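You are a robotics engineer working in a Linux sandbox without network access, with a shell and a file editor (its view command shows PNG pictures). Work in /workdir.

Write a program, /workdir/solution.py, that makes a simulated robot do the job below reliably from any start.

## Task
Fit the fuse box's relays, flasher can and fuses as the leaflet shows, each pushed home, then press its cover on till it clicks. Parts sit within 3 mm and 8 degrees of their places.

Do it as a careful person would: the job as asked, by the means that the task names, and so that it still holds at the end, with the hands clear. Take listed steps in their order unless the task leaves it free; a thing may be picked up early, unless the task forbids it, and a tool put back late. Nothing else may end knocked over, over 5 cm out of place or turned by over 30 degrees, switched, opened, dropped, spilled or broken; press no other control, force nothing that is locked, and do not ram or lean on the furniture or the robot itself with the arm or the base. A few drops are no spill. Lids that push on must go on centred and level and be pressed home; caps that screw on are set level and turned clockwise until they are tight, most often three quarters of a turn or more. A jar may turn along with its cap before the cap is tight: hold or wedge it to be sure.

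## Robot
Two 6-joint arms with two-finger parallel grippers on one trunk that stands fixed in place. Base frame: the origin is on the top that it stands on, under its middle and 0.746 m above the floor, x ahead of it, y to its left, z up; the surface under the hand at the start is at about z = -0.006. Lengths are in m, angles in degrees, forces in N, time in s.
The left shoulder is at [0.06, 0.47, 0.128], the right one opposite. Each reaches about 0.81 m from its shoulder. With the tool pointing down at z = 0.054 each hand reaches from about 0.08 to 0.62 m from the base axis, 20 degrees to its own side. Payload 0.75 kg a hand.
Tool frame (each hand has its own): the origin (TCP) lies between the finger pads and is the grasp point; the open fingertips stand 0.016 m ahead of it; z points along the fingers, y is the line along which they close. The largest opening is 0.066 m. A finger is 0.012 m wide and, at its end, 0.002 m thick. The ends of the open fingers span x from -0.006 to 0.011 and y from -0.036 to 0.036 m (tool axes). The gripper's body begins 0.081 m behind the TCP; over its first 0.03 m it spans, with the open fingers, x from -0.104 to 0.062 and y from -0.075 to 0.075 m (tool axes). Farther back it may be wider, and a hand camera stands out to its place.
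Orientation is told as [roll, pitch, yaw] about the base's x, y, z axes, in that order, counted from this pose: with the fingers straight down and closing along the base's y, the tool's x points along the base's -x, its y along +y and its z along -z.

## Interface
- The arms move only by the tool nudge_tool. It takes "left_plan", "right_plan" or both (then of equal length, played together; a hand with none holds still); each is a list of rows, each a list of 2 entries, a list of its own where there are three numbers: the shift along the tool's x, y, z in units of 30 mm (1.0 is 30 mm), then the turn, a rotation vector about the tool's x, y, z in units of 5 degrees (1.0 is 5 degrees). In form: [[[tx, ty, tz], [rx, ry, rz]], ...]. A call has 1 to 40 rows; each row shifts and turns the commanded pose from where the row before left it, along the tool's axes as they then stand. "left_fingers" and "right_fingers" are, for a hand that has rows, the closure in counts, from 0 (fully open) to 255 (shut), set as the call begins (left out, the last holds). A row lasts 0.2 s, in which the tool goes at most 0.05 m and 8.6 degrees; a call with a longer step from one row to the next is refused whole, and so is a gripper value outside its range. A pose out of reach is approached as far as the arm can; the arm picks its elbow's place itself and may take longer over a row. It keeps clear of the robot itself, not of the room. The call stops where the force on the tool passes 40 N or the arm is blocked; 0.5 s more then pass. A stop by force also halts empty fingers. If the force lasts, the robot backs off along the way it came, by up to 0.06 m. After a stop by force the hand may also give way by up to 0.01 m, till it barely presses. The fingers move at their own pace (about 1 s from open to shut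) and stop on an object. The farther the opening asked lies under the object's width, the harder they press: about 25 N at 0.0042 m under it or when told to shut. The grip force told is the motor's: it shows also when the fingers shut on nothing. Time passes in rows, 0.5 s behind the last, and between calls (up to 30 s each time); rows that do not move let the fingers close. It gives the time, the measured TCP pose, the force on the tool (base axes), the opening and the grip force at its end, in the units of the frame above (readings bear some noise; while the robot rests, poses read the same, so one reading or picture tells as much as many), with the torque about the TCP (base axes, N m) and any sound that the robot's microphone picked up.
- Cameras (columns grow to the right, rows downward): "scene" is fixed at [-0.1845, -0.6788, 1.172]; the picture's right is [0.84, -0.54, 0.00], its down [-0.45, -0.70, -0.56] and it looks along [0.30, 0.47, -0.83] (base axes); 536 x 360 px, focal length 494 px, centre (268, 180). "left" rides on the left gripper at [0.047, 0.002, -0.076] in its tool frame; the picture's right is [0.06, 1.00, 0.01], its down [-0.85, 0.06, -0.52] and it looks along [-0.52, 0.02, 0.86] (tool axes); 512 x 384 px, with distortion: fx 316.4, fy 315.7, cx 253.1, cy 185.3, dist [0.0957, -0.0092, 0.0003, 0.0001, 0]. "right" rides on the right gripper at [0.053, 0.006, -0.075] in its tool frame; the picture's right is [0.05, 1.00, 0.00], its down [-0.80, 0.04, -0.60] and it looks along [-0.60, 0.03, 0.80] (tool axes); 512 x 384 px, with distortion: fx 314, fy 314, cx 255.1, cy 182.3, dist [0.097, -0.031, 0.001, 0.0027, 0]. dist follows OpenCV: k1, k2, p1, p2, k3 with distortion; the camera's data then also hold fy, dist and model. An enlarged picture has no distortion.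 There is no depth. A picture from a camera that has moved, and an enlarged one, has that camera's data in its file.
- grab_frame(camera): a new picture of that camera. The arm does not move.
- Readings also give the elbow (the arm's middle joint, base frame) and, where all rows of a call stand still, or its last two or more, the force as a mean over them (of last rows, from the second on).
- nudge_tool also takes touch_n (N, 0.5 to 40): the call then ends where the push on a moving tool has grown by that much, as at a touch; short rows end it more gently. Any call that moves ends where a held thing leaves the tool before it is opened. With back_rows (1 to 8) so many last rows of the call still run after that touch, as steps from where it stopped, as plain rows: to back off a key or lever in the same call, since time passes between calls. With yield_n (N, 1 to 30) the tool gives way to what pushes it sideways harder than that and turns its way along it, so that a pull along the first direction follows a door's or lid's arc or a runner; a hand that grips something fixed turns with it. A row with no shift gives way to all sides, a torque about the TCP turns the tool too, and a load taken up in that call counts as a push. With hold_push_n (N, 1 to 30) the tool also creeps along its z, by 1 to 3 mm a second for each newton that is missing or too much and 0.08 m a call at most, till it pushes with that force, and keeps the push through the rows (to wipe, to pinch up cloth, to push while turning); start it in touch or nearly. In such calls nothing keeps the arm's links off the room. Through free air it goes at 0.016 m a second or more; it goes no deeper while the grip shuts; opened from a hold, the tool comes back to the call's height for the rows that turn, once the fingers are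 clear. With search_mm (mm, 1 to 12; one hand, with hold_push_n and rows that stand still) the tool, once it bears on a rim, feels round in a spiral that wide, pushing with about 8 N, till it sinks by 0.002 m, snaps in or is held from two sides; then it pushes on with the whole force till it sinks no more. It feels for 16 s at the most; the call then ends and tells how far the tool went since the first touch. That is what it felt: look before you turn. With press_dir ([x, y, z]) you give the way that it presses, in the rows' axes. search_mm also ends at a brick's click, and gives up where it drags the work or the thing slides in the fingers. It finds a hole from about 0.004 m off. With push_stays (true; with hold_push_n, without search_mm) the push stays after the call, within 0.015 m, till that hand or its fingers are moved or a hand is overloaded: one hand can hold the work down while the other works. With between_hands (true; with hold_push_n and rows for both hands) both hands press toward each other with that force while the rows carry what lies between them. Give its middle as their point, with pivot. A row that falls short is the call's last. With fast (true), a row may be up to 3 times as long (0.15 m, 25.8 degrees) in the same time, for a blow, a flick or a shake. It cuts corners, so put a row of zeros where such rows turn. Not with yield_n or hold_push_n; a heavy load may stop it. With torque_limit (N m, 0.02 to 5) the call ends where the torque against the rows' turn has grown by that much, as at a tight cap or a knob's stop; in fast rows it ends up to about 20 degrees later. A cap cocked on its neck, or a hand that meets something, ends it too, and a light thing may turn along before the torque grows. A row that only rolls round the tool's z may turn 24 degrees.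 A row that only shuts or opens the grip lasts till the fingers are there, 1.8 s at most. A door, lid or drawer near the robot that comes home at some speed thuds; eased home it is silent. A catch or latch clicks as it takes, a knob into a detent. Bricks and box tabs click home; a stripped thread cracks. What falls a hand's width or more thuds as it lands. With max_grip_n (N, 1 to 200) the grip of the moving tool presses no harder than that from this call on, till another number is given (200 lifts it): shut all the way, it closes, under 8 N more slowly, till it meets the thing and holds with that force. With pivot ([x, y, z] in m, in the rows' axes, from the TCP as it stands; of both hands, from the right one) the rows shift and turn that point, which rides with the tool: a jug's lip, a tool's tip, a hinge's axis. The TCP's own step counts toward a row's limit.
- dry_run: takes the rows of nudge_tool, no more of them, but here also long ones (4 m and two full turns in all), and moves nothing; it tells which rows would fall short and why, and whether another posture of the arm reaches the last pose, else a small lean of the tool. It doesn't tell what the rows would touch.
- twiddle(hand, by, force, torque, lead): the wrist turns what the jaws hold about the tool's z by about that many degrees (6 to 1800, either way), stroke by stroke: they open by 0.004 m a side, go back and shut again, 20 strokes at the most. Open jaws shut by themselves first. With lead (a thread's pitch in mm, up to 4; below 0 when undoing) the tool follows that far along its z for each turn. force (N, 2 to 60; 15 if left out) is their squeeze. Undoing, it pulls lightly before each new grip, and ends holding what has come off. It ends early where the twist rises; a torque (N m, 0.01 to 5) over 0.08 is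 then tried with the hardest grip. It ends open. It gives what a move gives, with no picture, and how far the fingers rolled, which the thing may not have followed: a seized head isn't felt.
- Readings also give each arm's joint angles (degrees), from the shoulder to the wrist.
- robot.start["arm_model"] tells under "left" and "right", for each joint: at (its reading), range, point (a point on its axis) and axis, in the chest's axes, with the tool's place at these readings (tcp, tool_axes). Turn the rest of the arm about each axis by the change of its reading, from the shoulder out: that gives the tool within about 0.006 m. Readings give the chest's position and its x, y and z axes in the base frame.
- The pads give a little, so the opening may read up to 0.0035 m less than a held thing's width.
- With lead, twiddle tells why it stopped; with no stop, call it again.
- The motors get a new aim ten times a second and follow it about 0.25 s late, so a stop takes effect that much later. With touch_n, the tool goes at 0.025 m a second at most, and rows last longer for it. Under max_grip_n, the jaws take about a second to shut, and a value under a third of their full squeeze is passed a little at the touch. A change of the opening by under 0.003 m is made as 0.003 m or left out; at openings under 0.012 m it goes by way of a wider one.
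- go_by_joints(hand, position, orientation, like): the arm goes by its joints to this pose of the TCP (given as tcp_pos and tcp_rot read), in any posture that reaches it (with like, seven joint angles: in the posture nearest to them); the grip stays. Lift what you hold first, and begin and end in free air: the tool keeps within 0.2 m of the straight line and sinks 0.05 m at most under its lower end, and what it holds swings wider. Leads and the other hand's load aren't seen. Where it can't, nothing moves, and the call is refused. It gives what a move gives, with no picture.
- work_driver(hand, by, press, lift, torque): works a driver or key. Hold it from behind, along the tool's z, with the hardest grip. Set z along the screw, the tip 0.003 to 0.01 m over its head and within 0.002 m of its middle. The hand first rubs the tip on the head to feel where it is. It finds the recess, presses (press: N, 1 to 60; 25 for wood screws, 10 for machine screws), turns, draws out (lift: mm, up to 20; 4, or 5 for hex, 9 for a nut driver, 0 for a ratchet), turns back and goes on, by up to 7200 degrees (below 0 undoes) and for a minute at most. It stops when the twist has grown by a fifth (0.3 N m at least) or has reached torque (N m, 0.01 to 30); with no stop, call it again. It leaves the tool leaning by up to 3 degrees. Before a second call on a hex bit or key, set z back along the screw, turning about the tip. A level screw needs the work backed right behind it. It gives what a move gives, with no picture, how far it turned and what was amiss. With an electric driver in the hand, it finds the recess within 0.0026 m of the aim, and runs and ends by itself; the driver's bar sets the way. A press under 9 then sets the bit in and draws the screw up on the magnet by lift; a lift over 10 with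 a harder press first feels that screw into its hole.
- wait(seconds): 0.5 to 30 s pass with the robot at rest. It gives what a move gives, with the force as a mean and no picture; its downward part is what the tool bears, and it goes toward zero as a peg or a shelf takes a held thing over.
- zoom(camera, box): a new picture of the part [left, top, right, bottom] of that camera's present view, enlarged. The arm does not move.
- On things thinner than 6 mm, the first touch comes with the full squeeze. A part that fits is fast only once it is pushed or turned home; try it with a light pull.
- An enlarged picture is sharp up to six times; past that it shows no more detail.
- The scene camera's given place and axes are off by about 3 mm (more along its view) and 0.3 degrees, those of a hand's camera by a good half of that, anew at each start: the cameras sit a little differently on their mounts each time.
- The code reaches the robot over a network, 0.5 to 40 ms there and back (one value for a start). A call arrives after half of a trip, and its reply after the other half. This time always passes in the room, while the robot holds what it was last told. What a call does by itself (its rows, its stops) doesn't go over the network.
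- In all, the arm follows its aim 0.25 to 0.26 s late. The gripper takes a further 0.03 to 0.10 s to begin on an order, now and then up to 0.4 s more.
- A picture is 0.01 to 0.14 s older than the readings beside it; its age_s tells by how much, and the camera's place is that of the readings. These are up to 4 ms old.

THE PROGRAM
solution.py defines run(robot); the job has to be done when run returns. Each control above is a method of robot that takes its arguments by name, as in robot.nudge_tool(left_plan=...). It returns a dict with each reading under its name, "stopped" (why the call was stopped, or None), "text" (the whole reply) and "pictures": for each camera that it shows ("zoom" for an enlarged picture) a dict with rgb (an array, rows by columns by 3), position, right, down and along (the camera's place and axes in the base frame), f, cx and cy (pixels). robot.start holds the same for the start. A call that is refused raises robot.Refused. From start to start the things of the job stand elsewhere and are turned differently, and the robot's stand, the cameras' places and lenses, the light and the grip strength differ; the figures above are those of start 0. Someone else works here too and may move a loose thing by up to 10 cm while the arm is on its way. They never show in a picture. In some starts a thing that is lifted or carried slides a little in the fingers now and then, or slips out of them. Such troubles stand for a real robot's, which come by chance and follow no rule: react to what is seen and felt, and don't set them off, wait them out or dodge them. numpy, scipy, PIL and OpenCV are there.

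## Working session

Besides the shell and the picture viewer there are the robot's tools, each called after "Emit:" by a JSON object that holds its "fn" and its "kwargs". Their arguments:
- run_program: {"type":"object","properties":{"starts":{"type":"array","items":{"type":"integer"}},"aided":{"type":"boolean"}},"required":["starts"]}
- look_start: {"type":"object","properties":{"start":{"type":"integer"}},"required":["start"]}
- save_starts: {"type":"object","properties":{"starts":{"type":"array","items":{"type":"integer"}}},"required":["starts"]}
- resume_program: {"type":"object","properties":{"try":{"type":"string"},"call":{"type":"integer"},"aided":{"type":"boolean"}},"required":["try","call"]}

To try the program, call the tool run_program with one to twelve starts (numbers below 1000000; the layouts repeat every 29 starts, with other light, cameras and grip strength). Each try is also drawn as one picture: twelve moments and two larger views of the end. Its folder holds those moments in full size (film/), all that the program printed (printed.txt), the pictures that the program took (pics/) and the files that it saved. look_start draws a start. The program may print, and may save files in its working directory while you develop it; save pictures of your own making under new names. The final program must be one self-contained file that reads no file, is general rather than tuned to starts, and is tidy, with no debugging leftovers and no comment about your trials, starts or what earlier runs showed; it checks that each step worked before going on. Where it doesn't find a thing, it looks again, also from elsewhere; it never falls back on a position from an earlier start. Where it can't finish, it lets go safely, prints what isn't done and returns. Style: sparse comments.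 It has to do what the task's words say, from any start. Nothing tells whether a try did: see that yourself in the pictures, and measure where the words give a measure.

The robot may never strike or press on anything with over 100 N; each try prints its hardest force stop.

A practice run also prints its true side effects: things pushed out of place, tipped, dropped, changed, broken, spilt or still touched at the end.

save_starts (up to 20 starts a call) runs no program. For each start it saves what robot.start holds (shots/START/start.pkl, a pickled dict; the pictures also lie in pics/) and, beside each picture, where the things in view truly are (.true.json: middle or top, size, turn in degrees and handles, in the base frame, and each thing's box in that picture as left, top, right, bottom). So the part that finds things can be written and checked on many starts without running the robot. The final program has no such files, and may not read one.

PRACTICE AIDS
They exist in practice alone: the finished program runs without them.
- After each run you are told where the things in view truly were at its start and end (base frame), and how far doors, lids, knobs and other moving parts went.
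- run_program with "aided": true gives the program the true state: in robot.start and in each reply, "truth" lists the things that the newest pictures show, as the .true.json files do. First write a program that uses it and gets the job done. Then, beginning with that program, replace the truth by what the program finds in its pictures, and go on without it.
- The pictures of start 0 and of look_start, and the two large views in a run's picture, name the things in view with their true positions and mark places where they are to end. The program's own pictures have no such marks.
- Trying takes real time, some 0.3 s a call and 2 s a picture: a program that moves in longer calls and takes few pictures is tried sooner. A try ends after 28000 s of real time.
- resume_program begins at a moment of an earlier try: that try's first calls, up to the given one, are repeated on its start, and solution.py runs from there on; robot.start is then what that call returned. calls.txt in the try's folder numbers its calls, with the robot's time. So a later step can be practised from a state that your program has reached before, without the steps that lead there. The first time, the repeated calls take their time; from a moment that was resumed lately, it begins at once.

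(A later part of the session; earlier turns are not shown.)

```bash
cd /workdir && cat src/a_geom.py src/b_shape.py src/c_view.py
```

```text
"""Fits relays, flasher can and fuses into the fuse box as its leaflet shows, then presses the cover on."""
import contextlib
import copy
import functools
import itertools

import cv2
import numpy as np
from scipy.optimize import linear_sum_assignment
from scipy.spatial import ConvexHull
from scipy.spatial.transform import Rotation

MM = 0.001
X, Y, Z = np.eye(3)


# ---------------------------------------------------------------- poses

def rot(degrees):
    return cv2.Rodrigues(np.radians(np.asarray(degrees, float)))[0]


def about(axis, degrees):
    """Rotations about one axis, for an array of angles."""
    K, angle = np.cross(np.eye(3), axis), np.radians(degrees)[..., None, None]
    return np.eye(3) + np.sin(angle) * K + (1 - np.cos(angle)) * (K @ K)


def rotvec(R):
    return np.degrees(Rotation.from_matrix(R[:3, :3]).as_rotvec())


def pose(R=None, p=None):
    T = np.eye(4)
    if R is not None:
        T[:3, :3] = R[:3, :3]
    if p is not None:
        T[:3, 3] = p
    return T


def shift(p):
    return pose(p=p)


def turn(degrees, centre=(0, 0, 0)):
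    R = rot(degrees)
    return pose(R, centre - R @ centre)


def inv(T):
    return pose(T[:3, :3].T, -T[:3, :3].T @ T[:3, 3])


def apply(T, points):
    return np.asarray(points, float) @ T[:3, :3].T + T[:3, 3]


def norm(v):
    return np.linalg.norm(v, axis=-1)


def unit(v):
    v = np.asarray(v, float)
    return v / np.maximum(norm(v), 1e-12)[..., None]


def swing(a, b):
    """The least rotation that takes direction a to direction b."""
    axis = np.cross(a, b)
    return rot(unit(axis) * np.degrees(np.arctan2(norm(axis), np.dot(a, b))))


def heading(v):
    return np.degrees(np.arctan2(v[1], v[0]))


def wrap(angle, period=360):
    return (angle + period / 2) % period - period / 2


def apart(A, B):
    """Distance (m) and angle (degrees) between two poses."""
    return norm(A[:3, 3] - B[:3, 3]), norm(rotvec(A[:3, :3].T @ B[:3, :3]))


def deviation(A, B, point=(0, 0, 0)):
    """Shift (m) of a point that rides with the pose, and turn (radians), from pose B to pose A."""
    return np.r_[apply(A, point) - apply(B, point), np.radians(rotvec(A[:3, :3] @ B[:3, :3].T))]


def distance_from(frame, half, points):
    """Distance of points from a block; negative inside it."""
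    outside = np.abs(apply(inv(frame), points)) - half
    return norm(outside.clip(0)) + outside.max(-1).clip(None, 0)


def bounds(T, corners):
    """The block (frame, half sizes) round some corners that are given in the frame T."""
    low, high = corners.min(0), corners.max(0)
    return T @ shift((low + high) / 2), (high - low) / 2


def blend(A, B, t):
    return pose(A[:3, :3] @ rot(t * rotvec(A[:3, :3].T @ B[:3, :3])), (1 - t) * A[:3, 3] + t * B[:3, 3])


# ---------------------------------------------------------------- shapes

class Shape:
    """Points on the edges of convex solids; sizes are given in mm and scaled."""

    def __init__(self, scale, spacing):
        self.unit, self.spacing = scale * MM, spacing
        self.rows, self.solids, self.corners = [], [], []

    def edge(self, a, b, face1, face2, radius=0.0, mode="any", dark=(0, 0, 0), tag=0, spacing=None):
        """mode: 'any' is seen with either face, 'outline' with one, 'both' with both."""
        a, b = np.array(a, float), np.array(b, float)
        n = max(1, int(round(norm(b - a) / (spacing or self.spacing))))
        kind = ("any", "outline", "both").index(mode)
        for t in (np.arange(n) + 0.5) / n:
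            self.rows.append(np.r_[(a + t * (b - a)) * self.unit, unit(b - a), unit(face1), unit(face2), dark,
                                   radius * self.unit, kind, len(self.solids), tag])

    def solid(self, corners):
        corners = np.array(corners, float) * self.unit
        self.solids.append(np.unique(ConvexHull(corners).equations.round(7), axis=0))
        self.corners.append(corners)

    def block(self, low, high, radius=0.0, skip=(), **marks):
        ends = np.array([np.add(low, radius), np.subtract(high, radius)], float)
        for along in range(3):
            u, v = (along + 1) % 3, (along + 2) % 3
            for i in (0, 1):
                for j in (0, 1):
                    if (u, i) in skip or (v, j) in skip:
                        continue
                    a, b = ends[0].copy(), ends[1].copy()
                    a[u] = b[u] = ends[i, u]
                    a[v] = b[v] = ends[j, v]
                    self.edge(a, b, np.eye(3)[u] * (2 * i - 1), np.eye(3)[v] * (2 * j - 1), radius, **marks)
        self.solid([(x, y, z) for x in (low[0], high[0]) for y in (low[1], high[1]) for z in (low[2], high[2])])

    def drum(self, r, low, high, radius=0.0, sides=40):
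        ring = [rot(Z * 360 * k / sides) @ X for k in range(sides + 2)]
        for a, b, c in zip(ring, ring[1:], ring[2:]):
            for z, face, bend in ((low, -Z, 0.0), (high - radius, Z, radius)):
                self.edge(a * (r - bend) + Z * z, b * (r - bend) + Z * z, a + b, face, bend)
            self.edge(b * r + Z * low, b * r + Z * (high - radius), a + b, b + c, mode="outline")
        self.solid([a * r + Z * z for a in ring[:sides:2] for z in (low, high)])

    def include(self, part, place):
        """Adds a part that stands at a place: its body, and a selection of its upper edges."""
        rows = np.array(part.rows)[part.point[:, 2] > 0.7 * part.hull[:, 2].max()][::round(self.spacing / part.spacing + 0.1)]
        rows[:, :3] += place
        rows[:, -2] += len(self.solids)
        self.rows += list(rows)
        for planes, corners in zip(part.solids, part.corners):
            if corners[:, 2].max() > 0:
                self.solids.append(np.c_[planes[:, :3], planes[:, 3] - planes[:, :3] @ place])
                self.corners.append(corners + place)

    def done(self, centre=None):
        rows = np.array(self.rows)
        self.point, self.tangent, self.face1, self.face2, self.dark = np.split(rows[:, :15], 5, axis=1)
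        self.radius, self.mode, self.owner, self.tag = rows[:, 15:].T
        self.hull = np.vstack(self.corners or [self.point])
        self.centre = (self.hull.min(0) + self.hull.max(0)) / 2 if centre is None else centre
        return self

    def hides(self, points, eye, owner=None):
        hidden = np.zeros(len(points), bool)
        for k, planes in enumerate(self.solids):
            start = points @ planes[:, :3].T + planes[:, 3] + 0.12 * MM
            rate = (eye - points) @ planes[:, :3].T
            t = -start / np.where(np.abs(rate) < 1e-12, 1e-12, rate)
            enter = np.where(rate <= -1e-12, t, 0).max(1).clip(0)
            hit = enter < np.where(rate > -1e-12, t, 1).min(1).clip(None, 1)
            hidden |= hit if owner is None else hit & (owner != k)
        return hidden

    def seen_from(self, eye):
        """Indices and places of the edge points that an eye at this place sees."""
        sight = unit(eye - self.point)
        one, two = (sight * self.face1).sum(1) > 0, (sight * self.face2).sum(1) > 0
        index = np.flatnonzero(np.choose(self.mode.astype(int), [one | two, one ^ two, one & two]))
        out = unit(self.face1[index] + self.face2[index])
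        side = unit(np.cross(self.tangent[index], sight[index]))
        side *= np.sign((side * out).sum(1))[:, None]
        points = self.point[index] + self.radius[index, None] * np.where((one ^ two)[index, None], side, out)
        clear = ~self.hides(points, eye, self.owner[index])
        return index[clear], points[clear]


BLADE = 11.0
HEIGHT = {"fuse": 22.0, "relay": 25.0, "can": 30.0, "cover": 62.0}
SEATS = [(40.0 * (k - 2), 24.5) for k in range(5)] + [(21.0 * (k - 4), -24.0) for k in range(9)]
COVER = len(SEATS)
BOX_HEIGHT, LEDGE, FOAM = 30.0, 10.0, 20.0
BODY, BLADES, LABEL, GLASS = range(4)


@functools.lru_cache
def part_shape(kind, scale):
    shape = Shape(scale, 1.6)
    if kind == "cover":
        shape.block((-35, -7, 46), (35, 7, 62), 2, mode="outline")
        shape.block((-106.5, -50.5, 0), (106.5, 50.5, 46), 0.3, tag=GLASS, spacing=10, skip=[(2, 0)])
        return shape.done(Z * 54 * shape.unit)
    if kind == "fuse":
        shape.block((-3.4, -14, 0), (3.4, 14, 19.6), 0.6, skip=[(2, 1)])
        shape.block((-4.5, -14.6, 18.9), (4.5, 14.6, 22), 0.6)
        blades = [(0, y, 4.1) for y in (-8.25, 8.25)]
    else:
        blades = [(x, y, 3.2) for x in (-8, 8) for y in (-6, 6)]
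    if kind == "relay":
        for s in (-1, 1):
            shape.edge((7.5 * s, -5.1, 25.1), (7.5 * s, 5.1, 25.1), Z, Z, tag=LABEL)
            shape.edge((-7.5, 5.1 * s, 25.1), (7.5, 5.1 * s, 25.1), Z, Z, tag=LABEL)
        shape.block((-14, -14, 0), (14, 14, 25), 1.0)
    if kind == "can":
        shape.drum(14.8, 0, 3)
        shape.drum(14, 3, 30, 1.9)
    for x, y, w in blades:
        shape.block((x - 1, y - w, 1.5 - BLADE), (x + 1, y + w, 0), tag=BLADES, skip=[(2, 0)])
        for s in (-1, 1):
            shape.edge((x + 0.3 * s, y - w + 0.8, -BLADE), (x + 0.3 * s, y + w - 0.8, -BLADE),
                       -Z, X * s - 0.45 * Z, mode="outline", tag=BLADES)
    return shape.done()


@functools.lru_cache
def box_shape(scale, fitted, spacing):
    """The fuse box about the middle of its deck; fitted gives the kind of part in each seat, or None."""
    shape = Shape(scale, spacing)
    for seat, (x, y) in enumerate(SEATS):
        length = 9.9 if seat < 5 else 13.0
        for dx in () if fitted[seat] else (-8, 8) if seat < 5 else (0,):
            middle = np.array([x + dx, y, 0])
            for out, along in ((X * 1.15, Y * length), (-X * 1.15, Y * length),
                               (Y * length, X * 1.15), (-Y * length, X * 1.15)):
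                bevel, low, high = Z - unit(out), middle + out - Z * 1.15, middle + out + unit(out) * 1.2
                shape.edge(low - along, low + along, bevel, bevel, dark=-unit(out))
                shape.edge(high - along, high + along, Z, bevel, mode="outline", dark=-unit(out))
    shape.block((-102, -46.3, -10), (102, 46.3, 0))
    shape.block((-107.1, -51.2, -30.2), (107.1, 51.2, -10), 2.5, spacing=2 * spacing)
    for place, kind in zip(SEATS, fitted):
        if kind:
            shape.include(part_shape(kind, scale), np.r_[place, 0] * shape.unit)
    return shape.done()


def finger_corners(gap, sign, sections=3):
    cuts = ((16.2, -2.3, 7.65, -0.07, 1.43), (-25, -18.1, 15.7, 4.3, 20), (-66, -34, 24, 8, 39))[:sections]
    return np.array([[(x, sign * (0.51 * gap / MM + y), z) for x, y in ((a, inner), (b, inner), (b, outer), (a, outer))]
                     for z, a, b, inner, outer in cuts])


def finger_shape(gap):
    shape = Shape(1, 2)
    for sign in (-1, 1):
        tip, root = finger_corners(gap, sign, 2)
        faces = [sign * np.cross(root[k] - tip[k], tip[k - 3] - tip[k]) for k in range(4)]
        for k in range(4):
            shape.edge(tip[k], root[k], faces[k - 1], faces[k], mode="outline")
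            shape.edge(tip[k], tip[k - 3], Z, faces[k], mode="outline", spacing=0.8)
        shape.solid(np.r_[tip, root])
    return shape.done()


# ---------------------------------------------------------------- pictures

def sample(image, uv):
    uv = np.asarray(uv, np.float32)
    flat = uv.reshape(uv.shape[0], -1, 2)
    out = cv2.remap(image, flat, None, cv2.INTER_LINEAR, borderMode=cv2.BORDER_REPLICATE)
    return out.reshape(uv.shape[:-1] + image.shape[2:])


class View:
    """An undistorted picture, the pose of its camera and a mask of what the robot hides in it."""

    def __init__(self, picture, camera):
        self.rgb = np.ascontiguousarray(picture["rgb"])
        self.f = picture["f"]
        self.centre = np.array([picture["cx"], picture["cy"]]) - 0.5
        self.size = np.array(self.rgb.shape[1::-1])
        self.camera = camera
        self.hidden = np.zeros(self.rgb.shape[:2], np.uint8)
        self.tone = np.log(cv2.GaussianBlur(self.rgb.astype(np.float32), (0, 0), 0.9) + 25)
        self.channels = {}

    def within(self, frame):
        other = copy.copy(self)
        other.camera = inv(frame) @ self.camera
        return other

    def without(self, corners, margin):
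        other = copy.copy(self)
        other.hidden, other.channels = self.hidden.copy(), {}
        other.hide(corners, margin)
        return other

    def facing(self, plane, half, pixels):
        """The picture as if taken square on to a plane, of a patch about the plane's origin."""
        camera = pose(plane[:3, :3] @ np.diag([1.0, -1, -1]), self.camera[:3, 3])
        origin = apply(inv(camera), plane[:3, 3])
        size = (2 * np.array(half) * pixels).astype(int)
        grid = np.stack(np.meshgrid(*(np.arange(n) + 0.5 - n / 2 for n in size), [0]), -1)[:, :, 0]
        uv = self.project(apply(camera, origin + grid / pixels))
        cx, cy = size / 2 - origin[:2] * pixels
        other = View(dict(rgb=sample(self.rgb, uv), f=origin[2] * pixels, cx=cx, cy=cy), camera)
        other.hidden = (~self.shows(uv)).astype(np.uint8)
        return other

    def project(self, points):
        local = apply(inv(self.camera), points)
        return self.centre + self.f * local[..., :2] / np.maximum(local[..., 2:], 1e-3)

    def rays(self, uv):
        flat = (np.asarray(uv, float) - self.centre) / self.f
        return unit(np.concatenate([flat, np.ones_like(flat[..., :1])], -1) @ self.camera[:3, :3].T)

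    def on_level(self, uv, z):
        rays, eye = self.rays(uv), self.camera[:3, 3]
        return eye + rays * (z - eye[2]) / np.minimum(rays[..., 2:], -1e-3)

    def pixels(self, point):
        """Pixels per metre at this point."""
        return self.f / max(apply(inv(self.camera), point)[2], 0.02)

    def shows(self, uv, margin=3):
        inside = np.all((uv >= margin) & (uv <= self.size - 1 - margin), axis=-1)
        at = np.clip(np.round(uv), 0, self.size - 1).astype(int)
        return inside & (self.hidden[at[..., 1], at[..., 0]] == 0)

    def hide(self, corners, margin=0.0):
        corners = corners[apply(inv(self.camera), corners)[:, 2] > 0.01]
        if len(corners) >= 3:
            hull = cv2.convexHull(np.clip(self.project(corners), -2e4, 2e4).astype(np.int32))
            cv2.fillConvexPoly(self.hidden, hull, 1)
            cv2.polylines(self.hidden, [hull], True, 1, 1 + int(2 * margin * min(map(self.pixels, corners))))

    def outline(self, shape, T):
        """The shape's visible edge points: index, place, pixel, normal in the picture, and its dark side."""
        index, local = shape.seen_from(apply(inv(T), self.camera[:3, 3]))
        points = apply(T, local)
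        uv = self.project(points)
        along = unit(self.project(points + shape.tangent[index] @ T[:3, :3].T * 1e-4) - uv)
        normal = along[:, ::-1] * [-1, 1]
        dark = ((self.project(points + shape.dark[index] @ T[:3, :3].T * 1e-4) - uv) * normal).sum(1)
        return index, points, uv, normal, np.sign(dark.round(6))

    def edge_channels(self, step):
        """Edge strength for each of 12 directions, on a grid of step pixels."""
        if step not in self.channels:
            tone = cv2.GaussianBlur(self.tone, (0, 0), max(0.5, 0.3 * step))
            gx, gy = (cv2.Sobel(tone, cv2.CV_32F, *d, scale=0.125) for d in ((1, 0), (0, 1)))
            xx, xy, yy = (gx * gx).sum(2), (gx * gy).sum(2), (gy * gy).sum(2)
            angle, power = 0.5 * np.arctan2(2 * xy, xx - yy), np.hypot(2 * xy, xx - yy)
            floor = max(12 * float(np.median(power)), (0.09 / max(3.0, step)) ** 2)
            strength = power / (power + floor + 0.5 * cv2.GaussianBlur(power, (0, 0), 1.5 * step))
            layers = []
            for k in range(12):
                layer = (strength * np.cos(angle - np.pi * k / 12) ** 16).astype(np.float32)
                layer[self.hidden > 0] = 0.15
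                layers.append(cv2.dilate(layer, np.ones((step | 1, step | 1), np.uint8))[::step, ::step])
            self.channels[step] = np.array(layers)
        return self.channels[step]

    def edges_along(self, uv, normal, dark, reach):
        """The strongest edges across each point: their offsets in pixels and weights."""
        offsets = np.arange(-reach - 2, reach + 3)
        line = uv[:, None] + normal[:, None] * offsets[:, None]
        along = (normal[:, ::-1] * [1, -1])[:, None]
        profile = sum(sample(self.tone, line + along * k) for k in (-3, -1.5, 0, 1.5, 3)) / 5
        slope = (profile[:, 2:] - profile[:, :-2]) / 2
        size = np.where(dark[:, None] * slope.sum(2) > 0, 0, norm(slope))
        left, mid, right = size[:, :-2], size[:, 1:-1], size[:, 2:]
        peak = (mid > left) & (mid >= right) & self.shows(line[:, 2:-2], 1)
        place = offsets[2:-2] + 0.5 * (right - left) / np.maximum(2 * mid - left - right, 1e-9)
        power = np.where(peak, mid, 0) ** 2
        floor = max(3.5 * float(np.median(norm(slope))), 0.012) ** 2
        rival = np.where(dark == 0, 0.06, 1.0)[:, None] * power.max(1, keepdims=True)
        weight = power / (power + min(floor, 0.03 ** 2) + np.maximum(rival - power, 0))
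        best = np.argsort(-weight, axis=1)[:, :5]
        weight = np.take_along_axis(weight, best, 1)
        return np.where(weight > 0, np.take_along_axis(place, best, 1), 0), weight ** 2


class Fit:
    """A shape's pose as found in a picture, and how many of its edges were there."""

    def __init__(self, T, support=(), tags=(), information=0):
        self.T, self.support, self.tags, self.information = T, np.array(support), np.array(tags), information
        self.score = float(self.support.sum() / (len(self.support) + 4))

    def share(self, tags):
        chosen = np.isin(self.tags, tags)
        return float(self.support[chosen].sum() / (chosen.sum() + 1))


def belief(metres, degrees, axes=np.eye(3)):
    """The information matrix of a pose that is known this well along and about these axes."""
    A = np.kron(np.eye(2), axes[:3, :3])
    return A @ np.diag(np.r_[np.ones(3) * metres, np.ones(3) * np.radians(degrees)] ** -2.0) @ A.T


def refine(view, shape, T, prior, reach, anchor=None, rounds=5):
    """Moves a pose until the shape's edges lie on the picture's; the anchor pose pulls with the prior's weight."""
    anchor = T if anchor is None else anchor
    fine = float(np.clip(0.13 * MM * view.pixels(apply(T, shape.centre)), 0.8, 1.6))
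    wide = max(reach * view.pixels(apply(T, shape.centre)) / 2, 1.5 * fine)
    sigmas = np.geomspace(wide, fine, rounds * 3).reshape(rounds, 3)
    for stage in list(sigmas) + [[fine] * 3]:
        index, points, uv, normal, dark = view.outline(shape, T)
        seen = view.shows(uv)
        if seen.sum() < 12:
            return Fit(T)
        index, points, uv, normal, dark = index[seen], points[seen], uv[seen], normal[seen], dark[seen]
        offsets, weights = view.edges_along(uv, normal, dark, int(2.5 * stage[0]) + 2)
        middle = apply(T, shape.centre)
        local = apply(inv(view.camera), points)
        push = np.c_[normal, -(normal * local[:, :2]).sum(1) / local[:, 2]] * view.f / local[:, 2:]
        push = push @ view.camera[:3, :3].T
        J = np.c_[push, np.cross(points - middle, push)]
        away = deviation(T, anchor, shape.centre)
        step = np.zeros(6)
        for sigma in np.repeat(stage, 2):
            likely = weights * np.exp(-0.5 * ((offsets - (J @ step)[:, None]) / sigma) ** 2)
            total = likely.sum(1)
            target = (likely * offsets).sum(1) / (total + 1e-12)
            trust = total / (total + 0.15) / (2 * sigma) ** 2
            information = (J.T * trust) @ J
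            step = np.linalg.solve(information + prior, J.T @ (trust * target) - prior @ away)
        T = shift(step[:3]) @ turn(np.degrees(step[3:]), middle) @ T
    support = (np.sqrt(weights) * np.exp(-0.5 * ((offsets - (J @ step)[:, None]) / (1.3 * fine)) ** 2)).max(1)
    return Fit(T, support, shape.tag[index], information)


def slide(view, shape, poses, reach, grain, keep=4):
    """Slides each pose's outline over the picture; gives the best (score, moved pose, pose)."""
    pixels = view.pixels(apply(poses[0], shape.centre))
    step = int(np.clip(round(grain * pixels), 1, 10))
    n = int(np.clip(reach * pixels / step, 1, 110))
    layers = np.pad(view.edge_channels(step), ((0, 0), (2 * n, 2 * n), (2 * n, 2 * n)), constant_values=0.15)
    grid = np.arange(-n, n + 1)
    far = 0.03 * (grid[:, None] ** 2 + grid ** 2) / n ** 2
    found = []
    for T in poses:
        _, _, uv, normal, _ = view.outline(shape, T)
        cells = np.round(uv / step).astype(int) + n
        bins = np.round(np.arctan2(normal[:, 1], normal[:, 0]) * 12 / np.pi).astype(int) % 12
        near = np.all((cells >= 0) & (cells + 2 * n < layers.shape[:0:-1]), axis=1)
        total = np.zeros((2 * n + 1, 2 * n + 1), np.float32)
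        for (u, v), k in zip(cells[near], bins[near]):
            total += layers[k, v:v + 2 * n + 1, u:u + 2 * n + 1]
        total = total / (near.sum() + 4) - far
        middle = apply(T, shape.centre)
        for _ in range(min(keep, 1 + 8 // len(poses))):
            v, u = np.unravel_index(total.argmax(), total.shape)
            moved = view.camera[:3, :2] @ [u - n, v - n] * step / view.pixels(middle)
            found.append((float(total[v, u]), shift(moved) @ T, T))
            total[max(v - 3, 0):v + 4, max(u - 3, 0):u + 4] = -1
    return sorted(found, key=lambda item: -item[0])[:keep]


def track(view, shape, T, prior, reach, turns=((0, 0, 0),)):
    """The best fit of a shape near a pose."""
    guesses = slide(view, shape, [turn(degrees, apply(T, shape.centre)) @ T for degrees in turns], reach, 0.0007, 3)
    fits = [refine(view, shape, guess, prior, 0.0015, anchor=T) for guess in [T] + [guess for _, guess, _ in guesses]]
    return max(fits, key=lambda fit: fit.score - 5 * norm(deviation(fit.T, T, shape.centre)[:3]))
```

```bash
cd /workdir && cat src/d_arm.py src/e_room.py
```

```text
# ---------------------------------------------------------------- arms

SHOULDER = {"left": np.array([0.06, 0.47, 0.128]), "right": np.array([0.06, -0.47, 0.128])}
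UPPER_ARM, FOREARM, HAND = np.array([0.05955, 0, 0.3]), 0.3, 0.1997
FLANGE, DOWN = rot(Y * 90), np.diag([-1.0, 1, -1])
JOINT_LOW, JOINT_HIGH = np.array([(-165, -95, 26, -165, 14, -171), (165, 66, 165, 165, 122, 171)])
SLACK = np.array([0.15, 0.76, 0.38, 0.12, 0.15, 0.12])  # degrees by which each joint trails its aim
JITTER = np.array([0.05, 0.1, 0.2, 0.2, 0.2, 0.25])  # degrees by which it misses by chance
GIVE = np.array([0.3, 0.145, 0.15, 0.6, 0.6, 2.0])  # degrees per N m
TIP = np.array([2.7, 0, 16.2]) * MM
WIDE = 0.066
TOUCH = 7.0  # N of upward force that mean a touch, not friction
HAND_BALLS = np.array([(0, 0, -35, 30), (0, -35, -55, 26), (0, 35, -55, 26), (0, -58, -93, 22), (0, 58, -93, 22),
                       (0, -28, -95, 28), (0, 28, -95, 28), (0, 0, -130, 42), (0, 0, -190, 38), (46, 0, -88, 21),
                       (-84, 0, -114, 29), (-50, 0, -128, 26)]) * MM
BALL_RADII = np.r_[HAND_BALLS[:, 3], [0.036] * 5, [0.04] * 5, 0.07, 0.075]


class Trouble(Exception):
    """A step didn't work."""


def chain(side, q):
    """Elbow, wrist and tool axes at these joint angles."""
    upper = about(Z, q[..., 0]) @ about(Y, q[..., 1])
    fore = upper @ about(Y, q[..., 2] - 90)
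    elbow = SHOULDER[side] + upper @ UPPER_ARM
    axes = fore @ about(X, q[..., 3]) @ about(Y, q[..., 4]) @ about(X, q[..., 5]) @ FLANGE
    return elbow, elbow + fore[..., 0] * FOREARM, axes


def forward(side, q):
    _, wrist, axes = chain(side, q)
    return pose(axes, wrist + axes[:, 2] * HAND)


def backward(side, T):
    """Joint angles for a tool pose; out of reach, the elbow comes out straight."""
    wrist = T[:3, 3] - T[:3, 2] * HAND - SHOULDER[side]
    span, upper, kink = norm(wrist), norm(UPPER_ARM), heading(UPPER_ARM[::-2])
    lift, bend = np.degrees(np.arccos(np.clip([(upper ** 2 + span ** 2 - FOREARM ** 2) / (2 * upper * span),
                                               (span ** 2 - upper ** 2 - FOREARM ** 2) / (2 * upper * FOREARM)], -1, 1)))
    q = [heading(wrist), heading([wrist[2], norm(wrist[:2])]) - lift - kink, bend + kink]
    rest = (rot(Z * q[0]) @ rot(Y * (q[1] + q[2] - 90))).T @ T[:3, :3] @ FLANGE.T
    return np.r_[q, heading([-rest[2, 0], rest[1, 0]]), heading([rest[0, 0], norm(rest[1:, 0])]),
                 heading([rest[0, 2], rest[0, 1]])]


def levers(side, q, point):
    """How a point of the tool shifts (m) and turns (radians) per radian of each joint."""
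    here = forward(side, q)
    return np.array([deviation(forward(side, q + d), here, point) for d in np.eye(6) * 0.01]).T / np.radians(0.01)


def sag(side, q):
    """Degrees by which the arm's weight turns each joint."""
    elbow, wrist, axes = chain(side, q + np.r_[np.zeros((1, 6)), np.eye(6) * 0.1])
    energy = 9.81 * (0.9 * elbow + 1.16 * wrist + 0.75 * axes @ [-0.008, 0, 0.09])[:, 2]
    return GIVE * (energy[0] - energy[1:]) / np.radians(0.1)


def within_range(q):
    return bool(np.all((q > JOINT_LOW) & (q < JOINT_HIGH)))


def camera_pose(picture):
    axes = Rotation.from_matrix(np.c_[picture["right"], picture["down"], picture["along"]])
    return pose(axes.as_matrix(), picture["position"])


class Arm:
    """q and aim are the joint angles as read and as commanded; q + offsets are the true ones."""

    def __init__(self, robot, side):
        self.robot, self.side = robot, side
        self.offsets = np.zeros(6)
        self.read(robot.start)
        self.aim, self.bias = self.q - sag(side, self.q), np.zeros(6)
        self.lens = robot.start["pictures"][side]
        self.mount = self.bracket = inv(self.tool) @ camera_pose(self.lens)
        self.other = self.load = None
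        self.astray = self.snapped = False

    def read(self, reply):
        axes = Rotation.from_euler("xyz", reply[self.side + "_tcp_rot"], degrees=True).as_matrix() @ DOWN
        self.q = backward(self.side, pose(axes, reply[self.side + "_tcp_pos"]))
        self.gap = reply[self.side + "_finger_gap"]
        self.force = np.array(reply[self.side + "_force"])
        self.angles = reply[self.side + "_joint angles"]

    def call(self, control, **arguments):
        try:
            reply = getattr(self.robot, control)(**arguments)
        except self.robot.Refused as refusal:
            raise Trouble(f"the robot refused: {refusal}") from refusal
        self.snapped |= any(sound in str(reply.get("heard")) for sound in ("snap", "click"))
        return reply

    @property
    def tool(self):
        return forward(self.side, self.q + self.offsets)

    @property
    def bulk(self):
        """Points, in the tool frame, that span the fingertips and their load."""
        return self.load.bulk(self.load.held) if self.load else TIP[None]

    def joints(self, T):
        return backward(self.side, T) - self.offsets

    def balls(self, q):
        """Centres of spheres that cover the hand and the arm."""
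        elbow, wrist, axes = chain(self.side, q + self.offsets)
        hand = wrist[..., None, :] + (HAND_BALLS[:, :3] + Z * HAND) @ np.swapaxes(axes, -1, -2)
        shoulder = SHOULDER[self.side] + 0 * elbow
        links = [a + t * (b - a) for a, b in ((wrist, elbow), (elbow, shoulder)) for t in np.linspace(0.17, 0.95, 5)]
        return np.concatenate([hand, np.stack(links + [shoulder - Z * 0.02, shoulder - Z * 0.09], -2)], -2)

    def carried(self, q):
        _, wrist, axes = chain(self.side, q + self.offsets)
        return wrist[..., None, :] + (self.bulk + Z * HAND) @ np.swapaxes(axes, -1, -2)

    def play(self, aims, gap=None):
        """Commands these joint angles one after the other; gives the last reply."""
        rows, ends = [], []
        for last, aim in zip([self.aim, *aims], aims):
            for n in itertools.count(1):
                poses = [forward(self.side, q) for q in np.linspace(last, aim, n + 1)]
                steps = [inv(A) @ B for A, B in zip(poses, poses[1:])]
                if all(norm(step[:3, 3]) < 0.047 and norm(rotvec(step)) < 8.2 for step in steps):
                    break
            rows += [[(step[:3, 3] / 0.03).tolist(), (rotvec(step) / 5).tolist()] for step in steps]
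            ends += list(np.linspace(last, aim, n + 1)[1:])
        options = {} if gap is None else {self.side + "_fingers": int(np.clip(round(255 * (1 - gap / WIDE)), 0, 255))}
        for first in range(0, len(rows), 40):
            before = self.q  #dbg
            reply = self.call("nudge_tool", **{self.side + "_plan": rows[first:first + 40]}, **options)
            self.aim = ends[first:first + 40][-1]
            self.read(reply)
            self.other.read(reply)
            MOVES.append(dict(side=self.side, before=before, aims=aims, q=self.q, reply={k: v for k, v in reply.items() if k not in ("truth", "text")}, options=options, last=first + 40 >= len(rows), tag=TAG[0], n=CALLS[0]))  #dbg
            self.astray |= bool(reply["stopped"]) or "out of reach" in reply["text"]
            if "out of reach" in reply["text"]: log("NOTE", [l for l in reply["text"].splitlines() if "out of reach" in l][0][-90:], self.aim)  #dbg
            if reply["stopped"]:
                log("STOPPED", self.side, reply["stopped"], self.force)  #dbg
                self.aim, self.bias = self.q, np.zeros(6)
                raise Trouble(reply["stopped"].split(";")[0])
        return reply

    def regain(self):
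        """A stop leaves the commanded pose in doubt; commanding a pose outright settles it."""
        if self.astray:
            self.aim = np.clip(self.q - sag(self.side, self.q), JOINT_LOW, JOINT_HIGH)
            T = forward(self.side, self.aim)
            angles = Rotation.from_matrix(T[:3, :3] @ DOWN).as_euler("xyz", degrees=True)
            before = self.q  #dbg
            reply = self.call("go_by_joints", hand=self.side, position=T[:3, 3].tolist(), orientation=angles.tolist(), like=list(self.angles))
            self.read(reply)
            log("regain", self.q - before, self.bias, self.aim + sag(self.side, self.q) - self.q)  #dbg
            self.bias, self.astray = np.zeros(6), bool(reply["stopped"])

    def fingers(self, gap):
        self.play([self.aim] * 2, gap)

    def steer(self, path, gap=None, free=True):
        """Takes the joints along a path, aiming each ahead by its sag and slack; in free air, learns from the miss."""
        steps = np.sign(np.diff([self.q, *path], axis=0).round(2))
        ways = itertools.accumulate(steps, lambda last, way: np.where(way, way, last))
        self.play([q - sag(self.side, q) + self.bias + way * SLACK for q, way in zip(path, ways)], gap)
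        if free and self.force[2] < TOUCH:
            miss = path[-1] - self.q
            self.bias += 0.75 * np.clip(miss, -1.5, 1.5) - 0.45 * np.clip(miss, -JITTER, JITTER)

    def glide(self, T, speed=0.08, gap=None, free=True):
        start = self.tool
        distance, angle = apart(start, T)
        n = int(max(1, np.ceil(distance / (0.2 * speed)), np.ceil(angle / 6)))
        shares = np.r_[np.arange(1, n), n - 0.3, n] / n
        self.steer([self.joints(blend(start, T, t)) for t in shares], gap, free)

    def lower(self, T, point, depth, tolerance):
        """Aims with the wrist, then lowers the shoulder alone, so that a point of the tool passes its place in T."""
        shoulder, wrist = np.eye(6)[1], np.arange(6) >= 3
        for attempt in range(4):
            J = levers(self.side, self.q + self.offsets, point)[[0, 1, 2, 5]]
            change = np.linalg.pinv(J * (shoulder + wrist)) @ deviation(T, self.tool, point)[[0, 1, 2, 5]]
            aimed = self.q + np.degrees(change) * wrist
            log("  trim", J @ (change * wrist) * [1000, 1000, 1000, 57.3], "height", -deviation(T, self.tool, point)[2] * 1000)  #dbg
            if attempt == 3 or norm(J @ (change * wrist) * [1, 1, 0, 0.05]) < tolerance:
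                break
            self.steer([aimed] * 2)
        drop = shoulder * np.degrees(change[1] - depth / J[2, 1])
        self.steer([aimed + drop * t for t in (0.05, 0.3, 0.55, 0.8, 1)], free=False)
        for _ in range(5):
            log("  lowered", dv(self.tool, T, point), self.force)  #dbg
            if deviation(T, self.tool, point)[2] > 0.7 * depth or self.force[2] > TOUCH:
                break
            self.play([self.aim - shoulder * GIVE * 4.5 * J[2, 1]] * 2)
        return deviation(T, self.tool, point)[2]

    def relax(self, gap=None):
        """Takes the strain off the joints where they stand."""
        self.steer([self.q] * 2, gap, free=False)

    def press(self, T, force, point):
        """Aims so that a point of the tool bears straight down with this force once the tool is at T."""
        q = self.joints(T)
        torque = levers(self.side, q + self.offsets, point)[2] * -force
        aim = q - sag(self.side, q) + self.bias + GIVE * torque + np.clip(torque, -1, 1) * SLACK
        return self.play(list(np.linspace(self.aim, aim, 4)[1:]))

    def look(self, points=None, pad=0.006):
        """An undistorted picture, enlarged to these points."""
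        size = np.array(self.lens["rgb"].shape[1::-1])
        low, high = np.zeros(2), size
        if points is not None:
            local = apply(inv(self.tool @ self.mount), np.atleast_2d(points))
            pixels = self.lens["f"] / np.maximum(local[:, 2:], 0.03)
            uv = local[:, :2] * pixels + [self.lens["cx"], self.lens["cy"]]
            low, high = np.clip((uv - pad * pixels).min(0), 0, size), np.clip((uv + pad * pixels).max(0), 0, size)
            half = size * np.clip(((high - low) / size).max(), 1 / 6, 1) / 2
            middle = np.clip((low + high) / 2, half, size - half)
            low, high = middle - half, middle + half
        picture = self.call("zoom", camera=self.side, box=np.r_[low, high].round().astype(int).tolist())["pictures"]["zoom"]
        self.q = backward(self.side, camera_pose(picture) @ inv(self.bracket))
        view = View(picture, self.tool @ self.mount)
        for arm in (self, self.other):
            for sign in (-1, 1):
                view.hide(apply(arm.tool, finger_corners(arm.gap, sign).reshape(-1, 3) * MM), 0.8 * MM)
        keep_view(self, view, picture)  #dbg
        return view


# ---------------------------------------------------------------- getting about

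MAST = np.array([(0, 0, 0.015, 0.05), (0, 0, 0.055, 0.034)]
                + [(-0.012 - 0.15 * t, 0, 0.095 + 0.47 * t, 0.023) for t in np.linspace(0, 1, 20)])
CLUTTER = 0.07  # height of the loose things on the table
MARGIN = 0.015


class Room:
    """What the arms have to keep clear of, and ways round it."""

    def __init__(self):
        self.table = 0.0
        self.back = 0.44  # until the leaflet is found, anything tall may stand behind this
        self.leaflet = None
        self.dice = np.random.default_rng(0)

    def clearance(self, arm, q, other=None, loaded=False):
        """Least distance of the arm, its fingertips aside, from the room, from itself and from the other arm."""
        balls, n = arm.balls(q), len(HAND_BALLS)
        points = np.concatenate([balls, arm.carried(q)], -2) if loaded else balls
        x, y, z = np.moveaxis(points, -1, 0)
        spheres = MAST if other is None else np.r_[MAST, np.c_[arm.other.balls(other), BALL_RADII]]
        gaps = (norm(points[..., None, :] - spheres[:, :3]) - spheres[:, 3]).min(-1)
        rear = np.maximum(0.87 * (self.back - x) + 0.5 * (z - self.table), z - self.table - 0.27)
        if self.leaflet is not None:
            gaps = np.minimum(gaps, distance_from(*self.leaflet, points))
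            rear = np.where(np.abs(y - self.leaflet[0][1, 3]) < 0.38, 1, rear)
        gaps = np.minimum(gaps, rear) - np.pad(BALL_RADII, (0, gaps.shape[-1] - len(BALL_RADII)))
        low = balls[..., 3:-2, 2] - BALL_RADII[3:-2] - self.table - CLUTTER / 2
        own = norm(balls[..., :n, None, :] - balls[..., None, -7:, :]) - BALL_RADII[:n, None] - BALL_RADII[-7:]
        return np.min([gaps.min(-1), low.min(-1), own.min((-1, -2))], axis=0)

    def headroom(self, arm, q):
        """Height of the fingertips and their load over the loose things."""
        return arm.carried(q)[..., 2].min(-1) - self.table - CLUTTER

    def travel(self, arm, goal, gap=None):
        """Moves by the joints, straight if that is clear and else by way of other postures."""
        def room(q):
            return np.minimum(self.clearance(arm, q, arm.other.q, True), self.headroom(arm, q) + MARGIN)

        def clear(a, b):
            path = np.linspace(a, b, 3 + int(np.abs(a - b).max() / 2.5))
            allowed = [room(end) - 0.003 + 0.0005 * np.abs(path - end).max(1) for end in (arm.q, goal)]
            return np.all(room(path) >= np.minimum(np.min(allowed, axis=0), MARGIN))

        if self.headroom(arm, arm.q) > -0.01:
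            arm.regain()
        if self.clearance(arm, goal, arm.other.q) < min(self.clearance(arm, goal), MARGIN) - 1e-6 and not arm.other.load:
            self.park(arm.other)
        for attempt in range(400):
            spread = min(attempt / 40, 1.5) * np.array([15, 12, 12, 10, 15, 40])
            lift = min(attempt, 8) * np.array([0, -1.5, 0, 0, 1.5, 0])
            vias = [arm.q + t * (goal - arm.q) + lift + spread * self.dice.normal(size=6)
                    for t in ((), (0.5,), (0.15, 0.85))[attempt and 2 - attempt % 2]]
            route = [arm.q, *np.clip(np.reshape(vias, (-1, 6)), JOINT_LOW, JOINT_HIGH), goal]
            if all(clear(a, b) for a, b in zip(route, route[1:])):
                ease = min(0.3, 2.0 / max(np.abs(goal - route[-2])[:3].max(), 1))
                if attempt > 4: log("travel attempts", attempt)  #dbg
                return arm.steer(route[1:-1] + [goal + ease * (route[-2] - goal), goal], gap)
            if attempt == 12 and not arm.other.load and not self.parked(arm.other):
                self.park(arm.other)
        raise Trouble(f"no clear way for the {arm.side} arm")

    def above(self, arm, T, bulk=None, least=0.05):
        """A pose over T that clears the loose things, leaning outward if the arm needs that to reach it."""
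        tip, bulk = apply(T, TIP), arm.bulk if bulk is None else bulk
        outward = unit(np.cross(tip - SHOULDER[arm.side], Z))
        for lean in (0, 5, 10, 15, 20, -5, -10, -20):
            P = turn(outward * lean, tip) @ T
            P = shift(Z * max(self.table + CLUTTER + 0.005 - apply(P, bulk)[:, 2].min(), least)) @ P
            if within_range(arm.joints(P)):
                return P

    def strain(self, arm, poses):
        """How awkward these tool poses are for an arm: 0 is easy, infinite is impossible."""
        q = np.array([arm.joints(T) for T in poses if T is not None])
        if len(q) < len(poses) or not within_range(q) or np.ptp(q, axis=0).max() > 60:
            return np.inf
        room = self.clearance(arm, q).min()
        edge = np.minimum(q - JOINT_LOW, JOINT_HIGH - q).min(0)
        return np.inf if room < 0.002 else 2 * max(1 - room / 0.025, 0) + np.clip(1 - edge / [5, 5, 20, 5, 8, 8], 0, 1).sum()

    def rest(self, arm):
        side = np.sign(SHOULDER[arm.side][1])
        return arm.joints(pose(rot(Z * -30 * side) @ DOWN, (0.26, 0.35 * side, 0.22)))

    def parked(self, arm):
        return np.abs(arm.q - self.rest(arm))[:5].max() < 8

    def park(self, arm):
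        if not self.parked(arm):
            goal = self.rest(arm)
            goal[5] = np.clip(arm.q[5], -100, 100)
            self.travel(arm, goal, None if arm.load else WIDE)

    def viewpoints(self, arm, target, distance, sights, spot=-0.2):
        """Clear postures in which the camera sees the target along one of these lines of sight."""
        ray = arm.mount[:3, :3] @ unit([0, spot, 1])
        found = []
        for sight, yaw in itertools.product(sights, range(0, 360, 20)):
            axes = swing(-Z, sight) @ rot(Z * yaw) @ DOWN @ swing(ray, Z)
            q = arm.joints(pose(axes, target - axes @ (arm.mount[:3, 3] + ray * distance)))
            if within_range(q) and abs(q[3]) < 80:
                found.append(q)
        found = np.reshape(found, (-1, 6))
        return found[(self.clearance(arm, found) > 2 * MARGIN) & (self.headroom(arm, found) > 0.01)]

    def visit(self, arm, target, distances, sights, spot=-0.2):
        """Goes to the nearest such posture; False where there is none."""
        for distance in distances:
            found = self.viewpoints(arm, target, distance, sights, spot)
            if len(found):
                self.travel(arm, found[norm((found - arm.q) * [1, 1, 1, 1, 1, 0.5]).argmin()], WIDE)
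                return True
        return False


def sight_lines(tilts, headings=range(0, 360, 45)):
    return [rot(Z * h) @ rot(-Y * tilt) @ -Z for tilt in tilts for h in (headings if tilt else [0])]
```

```bash
cd /workdir && cat src/f_box.py src/g_part.py
```

```text
# ---------------------------------------------------------------- the box, and the arms' true geometry

class Box:
    def __init__(self):
        self.T = self.seen = None
        self.scale, self.fitted, self.lost = 0.96, {}, False

    def shape(self, spacing=4.0):
        return box_shape(self.scale, tuple(self.fitted.get(seat) for seat in range(len(SEATS))), spacing)

    def seat(self, seat):
        return self.seen @ shift((-Z * LEDGE if seat == COVER else np.r_[SEATS[seat], 0]) * self.scale * MM)

    def corners(self):
        return apply(self.T, np.array(list(itertools.product((-107, 107), (-51, 51), (-30, 0)))) * self.scale * MM)

    def blocks(self):
        return [bounds(self.T, corners) for corners in self.shape().corners]

    def search(self, view, middle, table):
        """The best fit anywhere within 0.2 m of a place."""
        deck = shift(np.r_[middle[:2], table + BOX_HEIGHT * self.scale * MM])
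        coarse, fine = self.shape(9), self.shape()
        plan = view.facing(deck, (0.3, 0.3), 900)
        poses = [shift(Z * dz) @ deck @ turn(Z * yaw) for yaw in range(0, 360, 4) for dz in (-0.012, 0.012)]
        guesses = [T for _, T, _ in slide(plan, coarse, poses, 0.2, 0.003, 6)]
        return max((refine(view, fine, T @ turn(Z * flip), belief(0.03, 5), 0.006, rounds=7)
                    for T in guesses for flip in (0, 180)), key=lambda fit: fit.score)

    def match(self, view, reach, turns=(0,), prior=belief(0.02, 4)):
        """The best fit near the place where the box is thought to be."""
        shape = self.shape()
        guesses = [T for _, T, _ in slide(view, shape, [self.T @ turn(Z * yaw) for yaw in turns], reach, 0.002, 3)]
        guesses += [guesses[0] @ shift(X * x * self.scale) for x in (-0.021, 0.021)] if reach > 0.01 else [self.T]
        return max((refine(view, shape, T, prior, 0.004, self.T, 6) for T in guesses), key=lambda fit: fit.score)

    def place(self, T):
        self.T, self.seen = pose(rot(Z * heading(T[:, 0])), np.r_[T[:2, 3], self.T[2, 3]]), T
        self.lost = False

    def follow(self, view, reach):
        """Updates the box's pose from a picture; gives whether it was there, or None if too little of it is in view."""
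        fit = self.match(view, reach, (-2, 0, 2), belief([0.003, 0.003, 0.001], [0.2, 0.2, 1.5]))
        show(view, [(self.shape(), fit.T)], f"box {fit.score:.2f} n{len(fit.support)} {dv(fit.T, self.T).round(1)}")  #dbg
        if view.shows(view.outline(self.shape(), self.T)[2]).sum() < 30:
            return None
        if fit.score > 0.52:
            self.place(fit.T)
        return fit.score > 0.52


def fit_fingers(arm, view, prior):
    """Where an arm's fingers are in a picture, in that arm's tool frame."""
    view = view.within(arm.tool)
    view.hidden, view.channels = 0 * view.hidden, {}
    shape = finger_shape(arm.gap)
    guess = slide(view, shape, [np.eye(4)], 0.005, 0.0005, 1)[0][1]
    return refine(view, shape, guess, prior, 0.001, anchor=np.eye(4))


class Calibration:
    """Finds joint offsets, camera mounts and the box's pose and size from views of the box and the fingers."""

    def __init__(self, arms, box):
        self.arms, self.box, self.first = arms, box, box.T
        self.sightings, self.fingers = [], []
        self.x = np.zeros(7 + 12 * len(arms))
        self.spread = np.r_[[100] * 3, 0.1, 0.1, 30, 3, np.tile([3] * 6 + [2] * 3 + [0.25] * 3, len(arms))]

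    def unpack(self, x):
        level = pose(rot(Z * heading(self.first[:, 0])), self.first[:3, 3])
        arms = {arm: (v[:6], arm.bracket @ pose(rot(v[9:]), v[6:9] * MM)) for arm, v in zip(self.arms, x[7:].reshape(-1, 12))}
        return shift(x[:3] * MM) @ level @ turn(x[3:6]), 0.96 + x[6] / 100, arms

    def misfit(self, x):
        T, scale, arms = self.unpack(x)
        rows = []
        for arm, q, seen in self.sightings:
            offsets, mount = arms[arm]
            found = forward(arm.side, q + offsets) @ mount @ pose(seen, seen[:3, 3] * scale)
            rows.append(deviation(found, T) / np.repeat([0.6 * MM, 0.005], 3))
        for arm, seen in self.fingers:
            rows.append(deviation(seen, inv(arms[arm][1]), TIP) / [0.5 * MM, 0.4 * MM, 1.5 * MM, 0.02, 0.02, 0.006])
        return np.array(rows)

    def add(self, arm, view, fit):
        seen = inv(view.camera) @ fit.T
        self.sightings.append((arm, arm.q, pose(seen, seen[:3, 3] / self.box.scale)))
        fingers = fit_fingers(arm, view, belief(0.002, 0.3))
        if fingers.score > 0.6 and len(fingers.support) > 70:
            self.fingers.append((arm, inv(arm.mount) @ fingers.T))
        for robust in (0, 1, 1):
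            rows = self.misfit(self.x)
            weight = 1 / np.sqrt(1 + robust * (rows ** 2).sum(1, keepdims=True) / 25)
            J = np.array([((self.misfit(self.x + d) - rows) * weight).ravel() / 0.01 for d in np.eye(len(self.x)) * 0.01])
            self.x -= np.linalg.solve(J @ J.T + np.diag(self.spread ** -2.0), J @ (rows * weight).ravel() + self.x / self.spread ** 2)
        self.box.T, self.box.scale, arms = self.unpack(self.x)
        for arm, (offsets, mount) in arms.items():
            arm.offsets, arm.mount = offsets.copy(), mount


def find_box(room, arms, box):
    """Looks for the box with the free hands; gives the arm, the view and the fit."""
    spots = [(0.24, -0.07), (0.24, 0.1), (0.24, -0.25), (0.12, 0.0), (0.38, -0.1), (0.36, 0.2), (0.15, 0.25), (0.12, -0.2)]
    for x, y in spots if box.T is None else [box.T[:2, 3], *spots]:
        arm, target = arms[bool(y < 0)], np.array([x, y, room.table])
        arm = arm.other if arm.load else arm
        if box.T is not None:
            room.park(arm.other)
        if room.visit(arm, target, (0.36, 0.32, 0.28), sight_lines((0, 15)), -0.15):
            view = arm.look()
            fit = box.search(view, target, room.table)
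            show(view, [(box.shape(), fit.T)], f"find box {fit.score:.2f}")  #dbg
            if fit.score > 0.6 and len(fit.support) > 0.6 * len(view.outline(box.shape(), fit.T)[0]):
                return arm, view, fit
    raise Trouble("the fuse box wasn't found")


def calibrate(room, arms, box):
    arm, view, fit = find_box(room, arms, box)
    box.T = fit.T
    calibration = Calibration(arms, box)
    calibration.add(arm, view, fit)
    for arm in (arm, arm.other):
        room.park(arm.other)
        pool = np.vstack([room.viewpoints(arm, box.T[:3, 3], d, sight_lines((0, 25, 45)), -0.25) for d in (0.2, 0.25, 0.31)])
        traits = np.c_[pool[:, :5] * [2, 1, 0.7, 1, 1], 35 * np.cos(np.radians(pool[:, 5])), 35 * np.sin(np.radians(pool[:, 5]))]
        chosen = [norm(traits - traits.mean(0)).argmin()]
        while len(chosen) < min(13, len(pool)):
            chosen.append(norm(traits[:, None] - traits[chosen]).min(1).argmax())
        good = 0
        for k in chosen[:1] + sorted(chosen[1:8], key=lambda k: pool[k, 5]) + chosen[8:]:
            room.travel(arm, pool[k], WIDE)
            view = arm.look(np.r_[box.corners(), apply(arm.tool, [Y * 0.04, -Y * 0.04])], 0.03 if good < 2 else 0.008)
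            fit = box.match(view, 0.06, range(-12, 13, 3)) if good < 2 else box.match(view, 0.015, (-2, 0, 2))
            show(view, [(box.shape(), fit.T)], f"calib {fit.score:.2f} {np.array(apart(fit.T, box.T)) * [1000, 1]}")  #dbg
            if fit.score > 0.62:
                calibration.add(arm, view, fit)
                good += 1
            if good == 8:
                break
        if good < 4:
            raise Trouble(f"the {arm.side} hand's camera doesn't make out the box")
    box.seen = box.T
    room.table = box.T[2, 3] - BOX_HEIGHT * box.scale * MM
    log("calib", calibration.x[:7], calibration.x[7:19], calibration.x[19:], "rms", calibration.misfit(calibration.x)[:len(calibration.sightings)].std(0), len(calibration.fingers), calibration.misfit(calibration.x)[len(calibration.sightings):].std(0), "box", box.T[:3, 3] * 1000, heading(box.T[:, 0]), box.scale, room.table)  #dbg


# ---------------------------------------------------------------- parts

def grasp(point, approach, closing):
    """The tool pose with the fingertips at a point."""
    return pose(np.c_[np.cross(closing, approach), closing, approach], point) @ shift(-TIP)


class Part:
    """T is its pose where it lies. In a hand, held is its pose in the tool frame and end is where it is held from."""

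    def __init__(self, kind, scale):
        self.kind, self.unit, self.shape = kind, scale * MM, part_shape(kind, scale)
        self.colour = self.T = self.held = self.end = None
        self.across = Y if kind == "cover" else X
        self.score = self.tries = 0

    @property
    def middle(self):
        return apply(self.T, self.shape.centre)

    @property
    def foot(self):
        return apply(self.T, self.shape.hull)[:, 2].min()

    def blocks(self):
        return [bounds(self.T, corners) for corners in (self.shape.corners if self.kind == "cover" else [self.shape.hull])]

    def bulk(self, T):
        frame, half = bounds(T, self.shape.hull)
        return apply(frame, half * list(itertools.product((-1, -0.5, 0, 0.5, 1), (-1, 1), (-1, 1))))

    def closing(self, end):
        return {"side": np.cross(Z, self.across), "length": Z}.get(end, self.across)

    def width(self, end):
        if end == "length":
            return self.unit * (HEIGHT[self.kind] + BLADE)
        return self.unit * (14 if self.kind == "cover" else 6.8 if self.kind == "fuse" and abs(self.closing(end)[0]) > 0.7 else 28)

    def corners(self, T):
        return apply(T, self.shape.hull)

    def grasps(self, end):
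        """Tool poses in the part's frame that hold it from its 'head', its 'foot', its 'side' or by its 'length'."""
        height = HEIGHT[self.kind]
        if end == "head":
            ways = [(Z * (height - (13 if self.kind == "cover" else 11)), -Z)]
        elif end == "foot":
            ways = [(Z * (height - 16), Z)]
        else:
            middle, depth = {"fuse": (9.5, 4.6), "relay": (12.5, 4), "can": (16, 4)}[self.kind]
            point = Z * middle if end == "side" else Z * (height - BLADE) / 2 + np.cross(Z, self.across) * 3
            ways = [(point + way * depth, way) for way in (-self.across, self.across)]
        return [grasp(point * self.unit, approach, sign * self.closing(end)) for point, approach in ways for sign in (1, -1)]

    def reach(self, grip):
        """The tool pose for a grip on the part where it lies, going no deeper than to brush the table."""
        T = self.T @ grip
        lowest = apply(T, np.r_[finger_corners(0.03, 1)[0], finger_corners(0.03, -1)[0]] * MM)[:, 2].min()
        return shift(Z * max(self.foot - 0.3 * MM - lowest, 0)) @ T

    def upper_end(self):
        """The end that faces up where it lies; this settles across which faces a hand takes it over."""
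        up = self.T[2, :3]
        if abs(up[2]) > 0.7:
            return "head" if up[2] > 0 else "foot"
        self.across = rot(Z * (heading(up) if self.kind == "can" else 90 * round(heading(up) / 90))) @ X
        return "side"

    def resting(self, R, place):
        """The pose with these axes on a level surface, with the middle over a place on it."""
        return pose(R, place - Z * ((self.shape.hull - self.shape.centre) @ R[2]).min()) @ shift(-self.shape.centre)

    def attitudes(self, effort):
        """Ways in which the part may lie: the usual one, all level ones, or any."""
        if effort > 1:
            return Rotation.random(1200, random_state=0).as_matrix()
        lying = rot(Y * {"fuse": 87, "relay": 90, "can": 92}[self.kind])
        ways = [(lying, 360), (lying @ rot(Z * 90), 360), (np.eye(3), 180), (rot(X * 180), 180)][:4 if effort else 1]
        return [rot(Z * yaw) @ R for R, period in ways for yaw in range(0, period, 8)]

    def settle(self, view, table):
        """A picture tells distance poorly: a part that is seen near the table's level is moved onto it, along the sight."""
        sight = self.middle - view.camera[:3, 3]
        if self.foot < table + 0.006:
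            self.T = shift(sight * (table - self.foot) / sight[2]) @ self.T

    def convincing(self, fit, leeway=0.0):
        """Whether a fit has found the outline, and also such blades and label as should show."""
        tags = [tag for tag in (LABEL, BLADES)[:1 + (fit.T[2, 2] < 0.9)] if (fit.tags == tag).sum() >= 10]
        return fit.score > (0.58 if tags else 0.66) - leeway and all(fit.share([tag]) > 0.42 - 2 * leeway for tag in tags)

    def find_blades(self, view, fit):
        """The can's outline doesn't tell how it is rolled, so its blades are tried all round."""
        fits = [refine(view, self.shape, fit.T @ turn(Z * roll), belief(0.0003, [0.5, 0.5, 8], fit.T), 0.001, rounds=2)
                for roll in range(-84, 91, 12) if self.kind == "can"]
        best = max([fit] + fits, key=lambda other: other.share([BLADES]))
        return best if best.share([BLADES]) > max(0.35, fit.share([BLADES]) + 0.05) else fit
```

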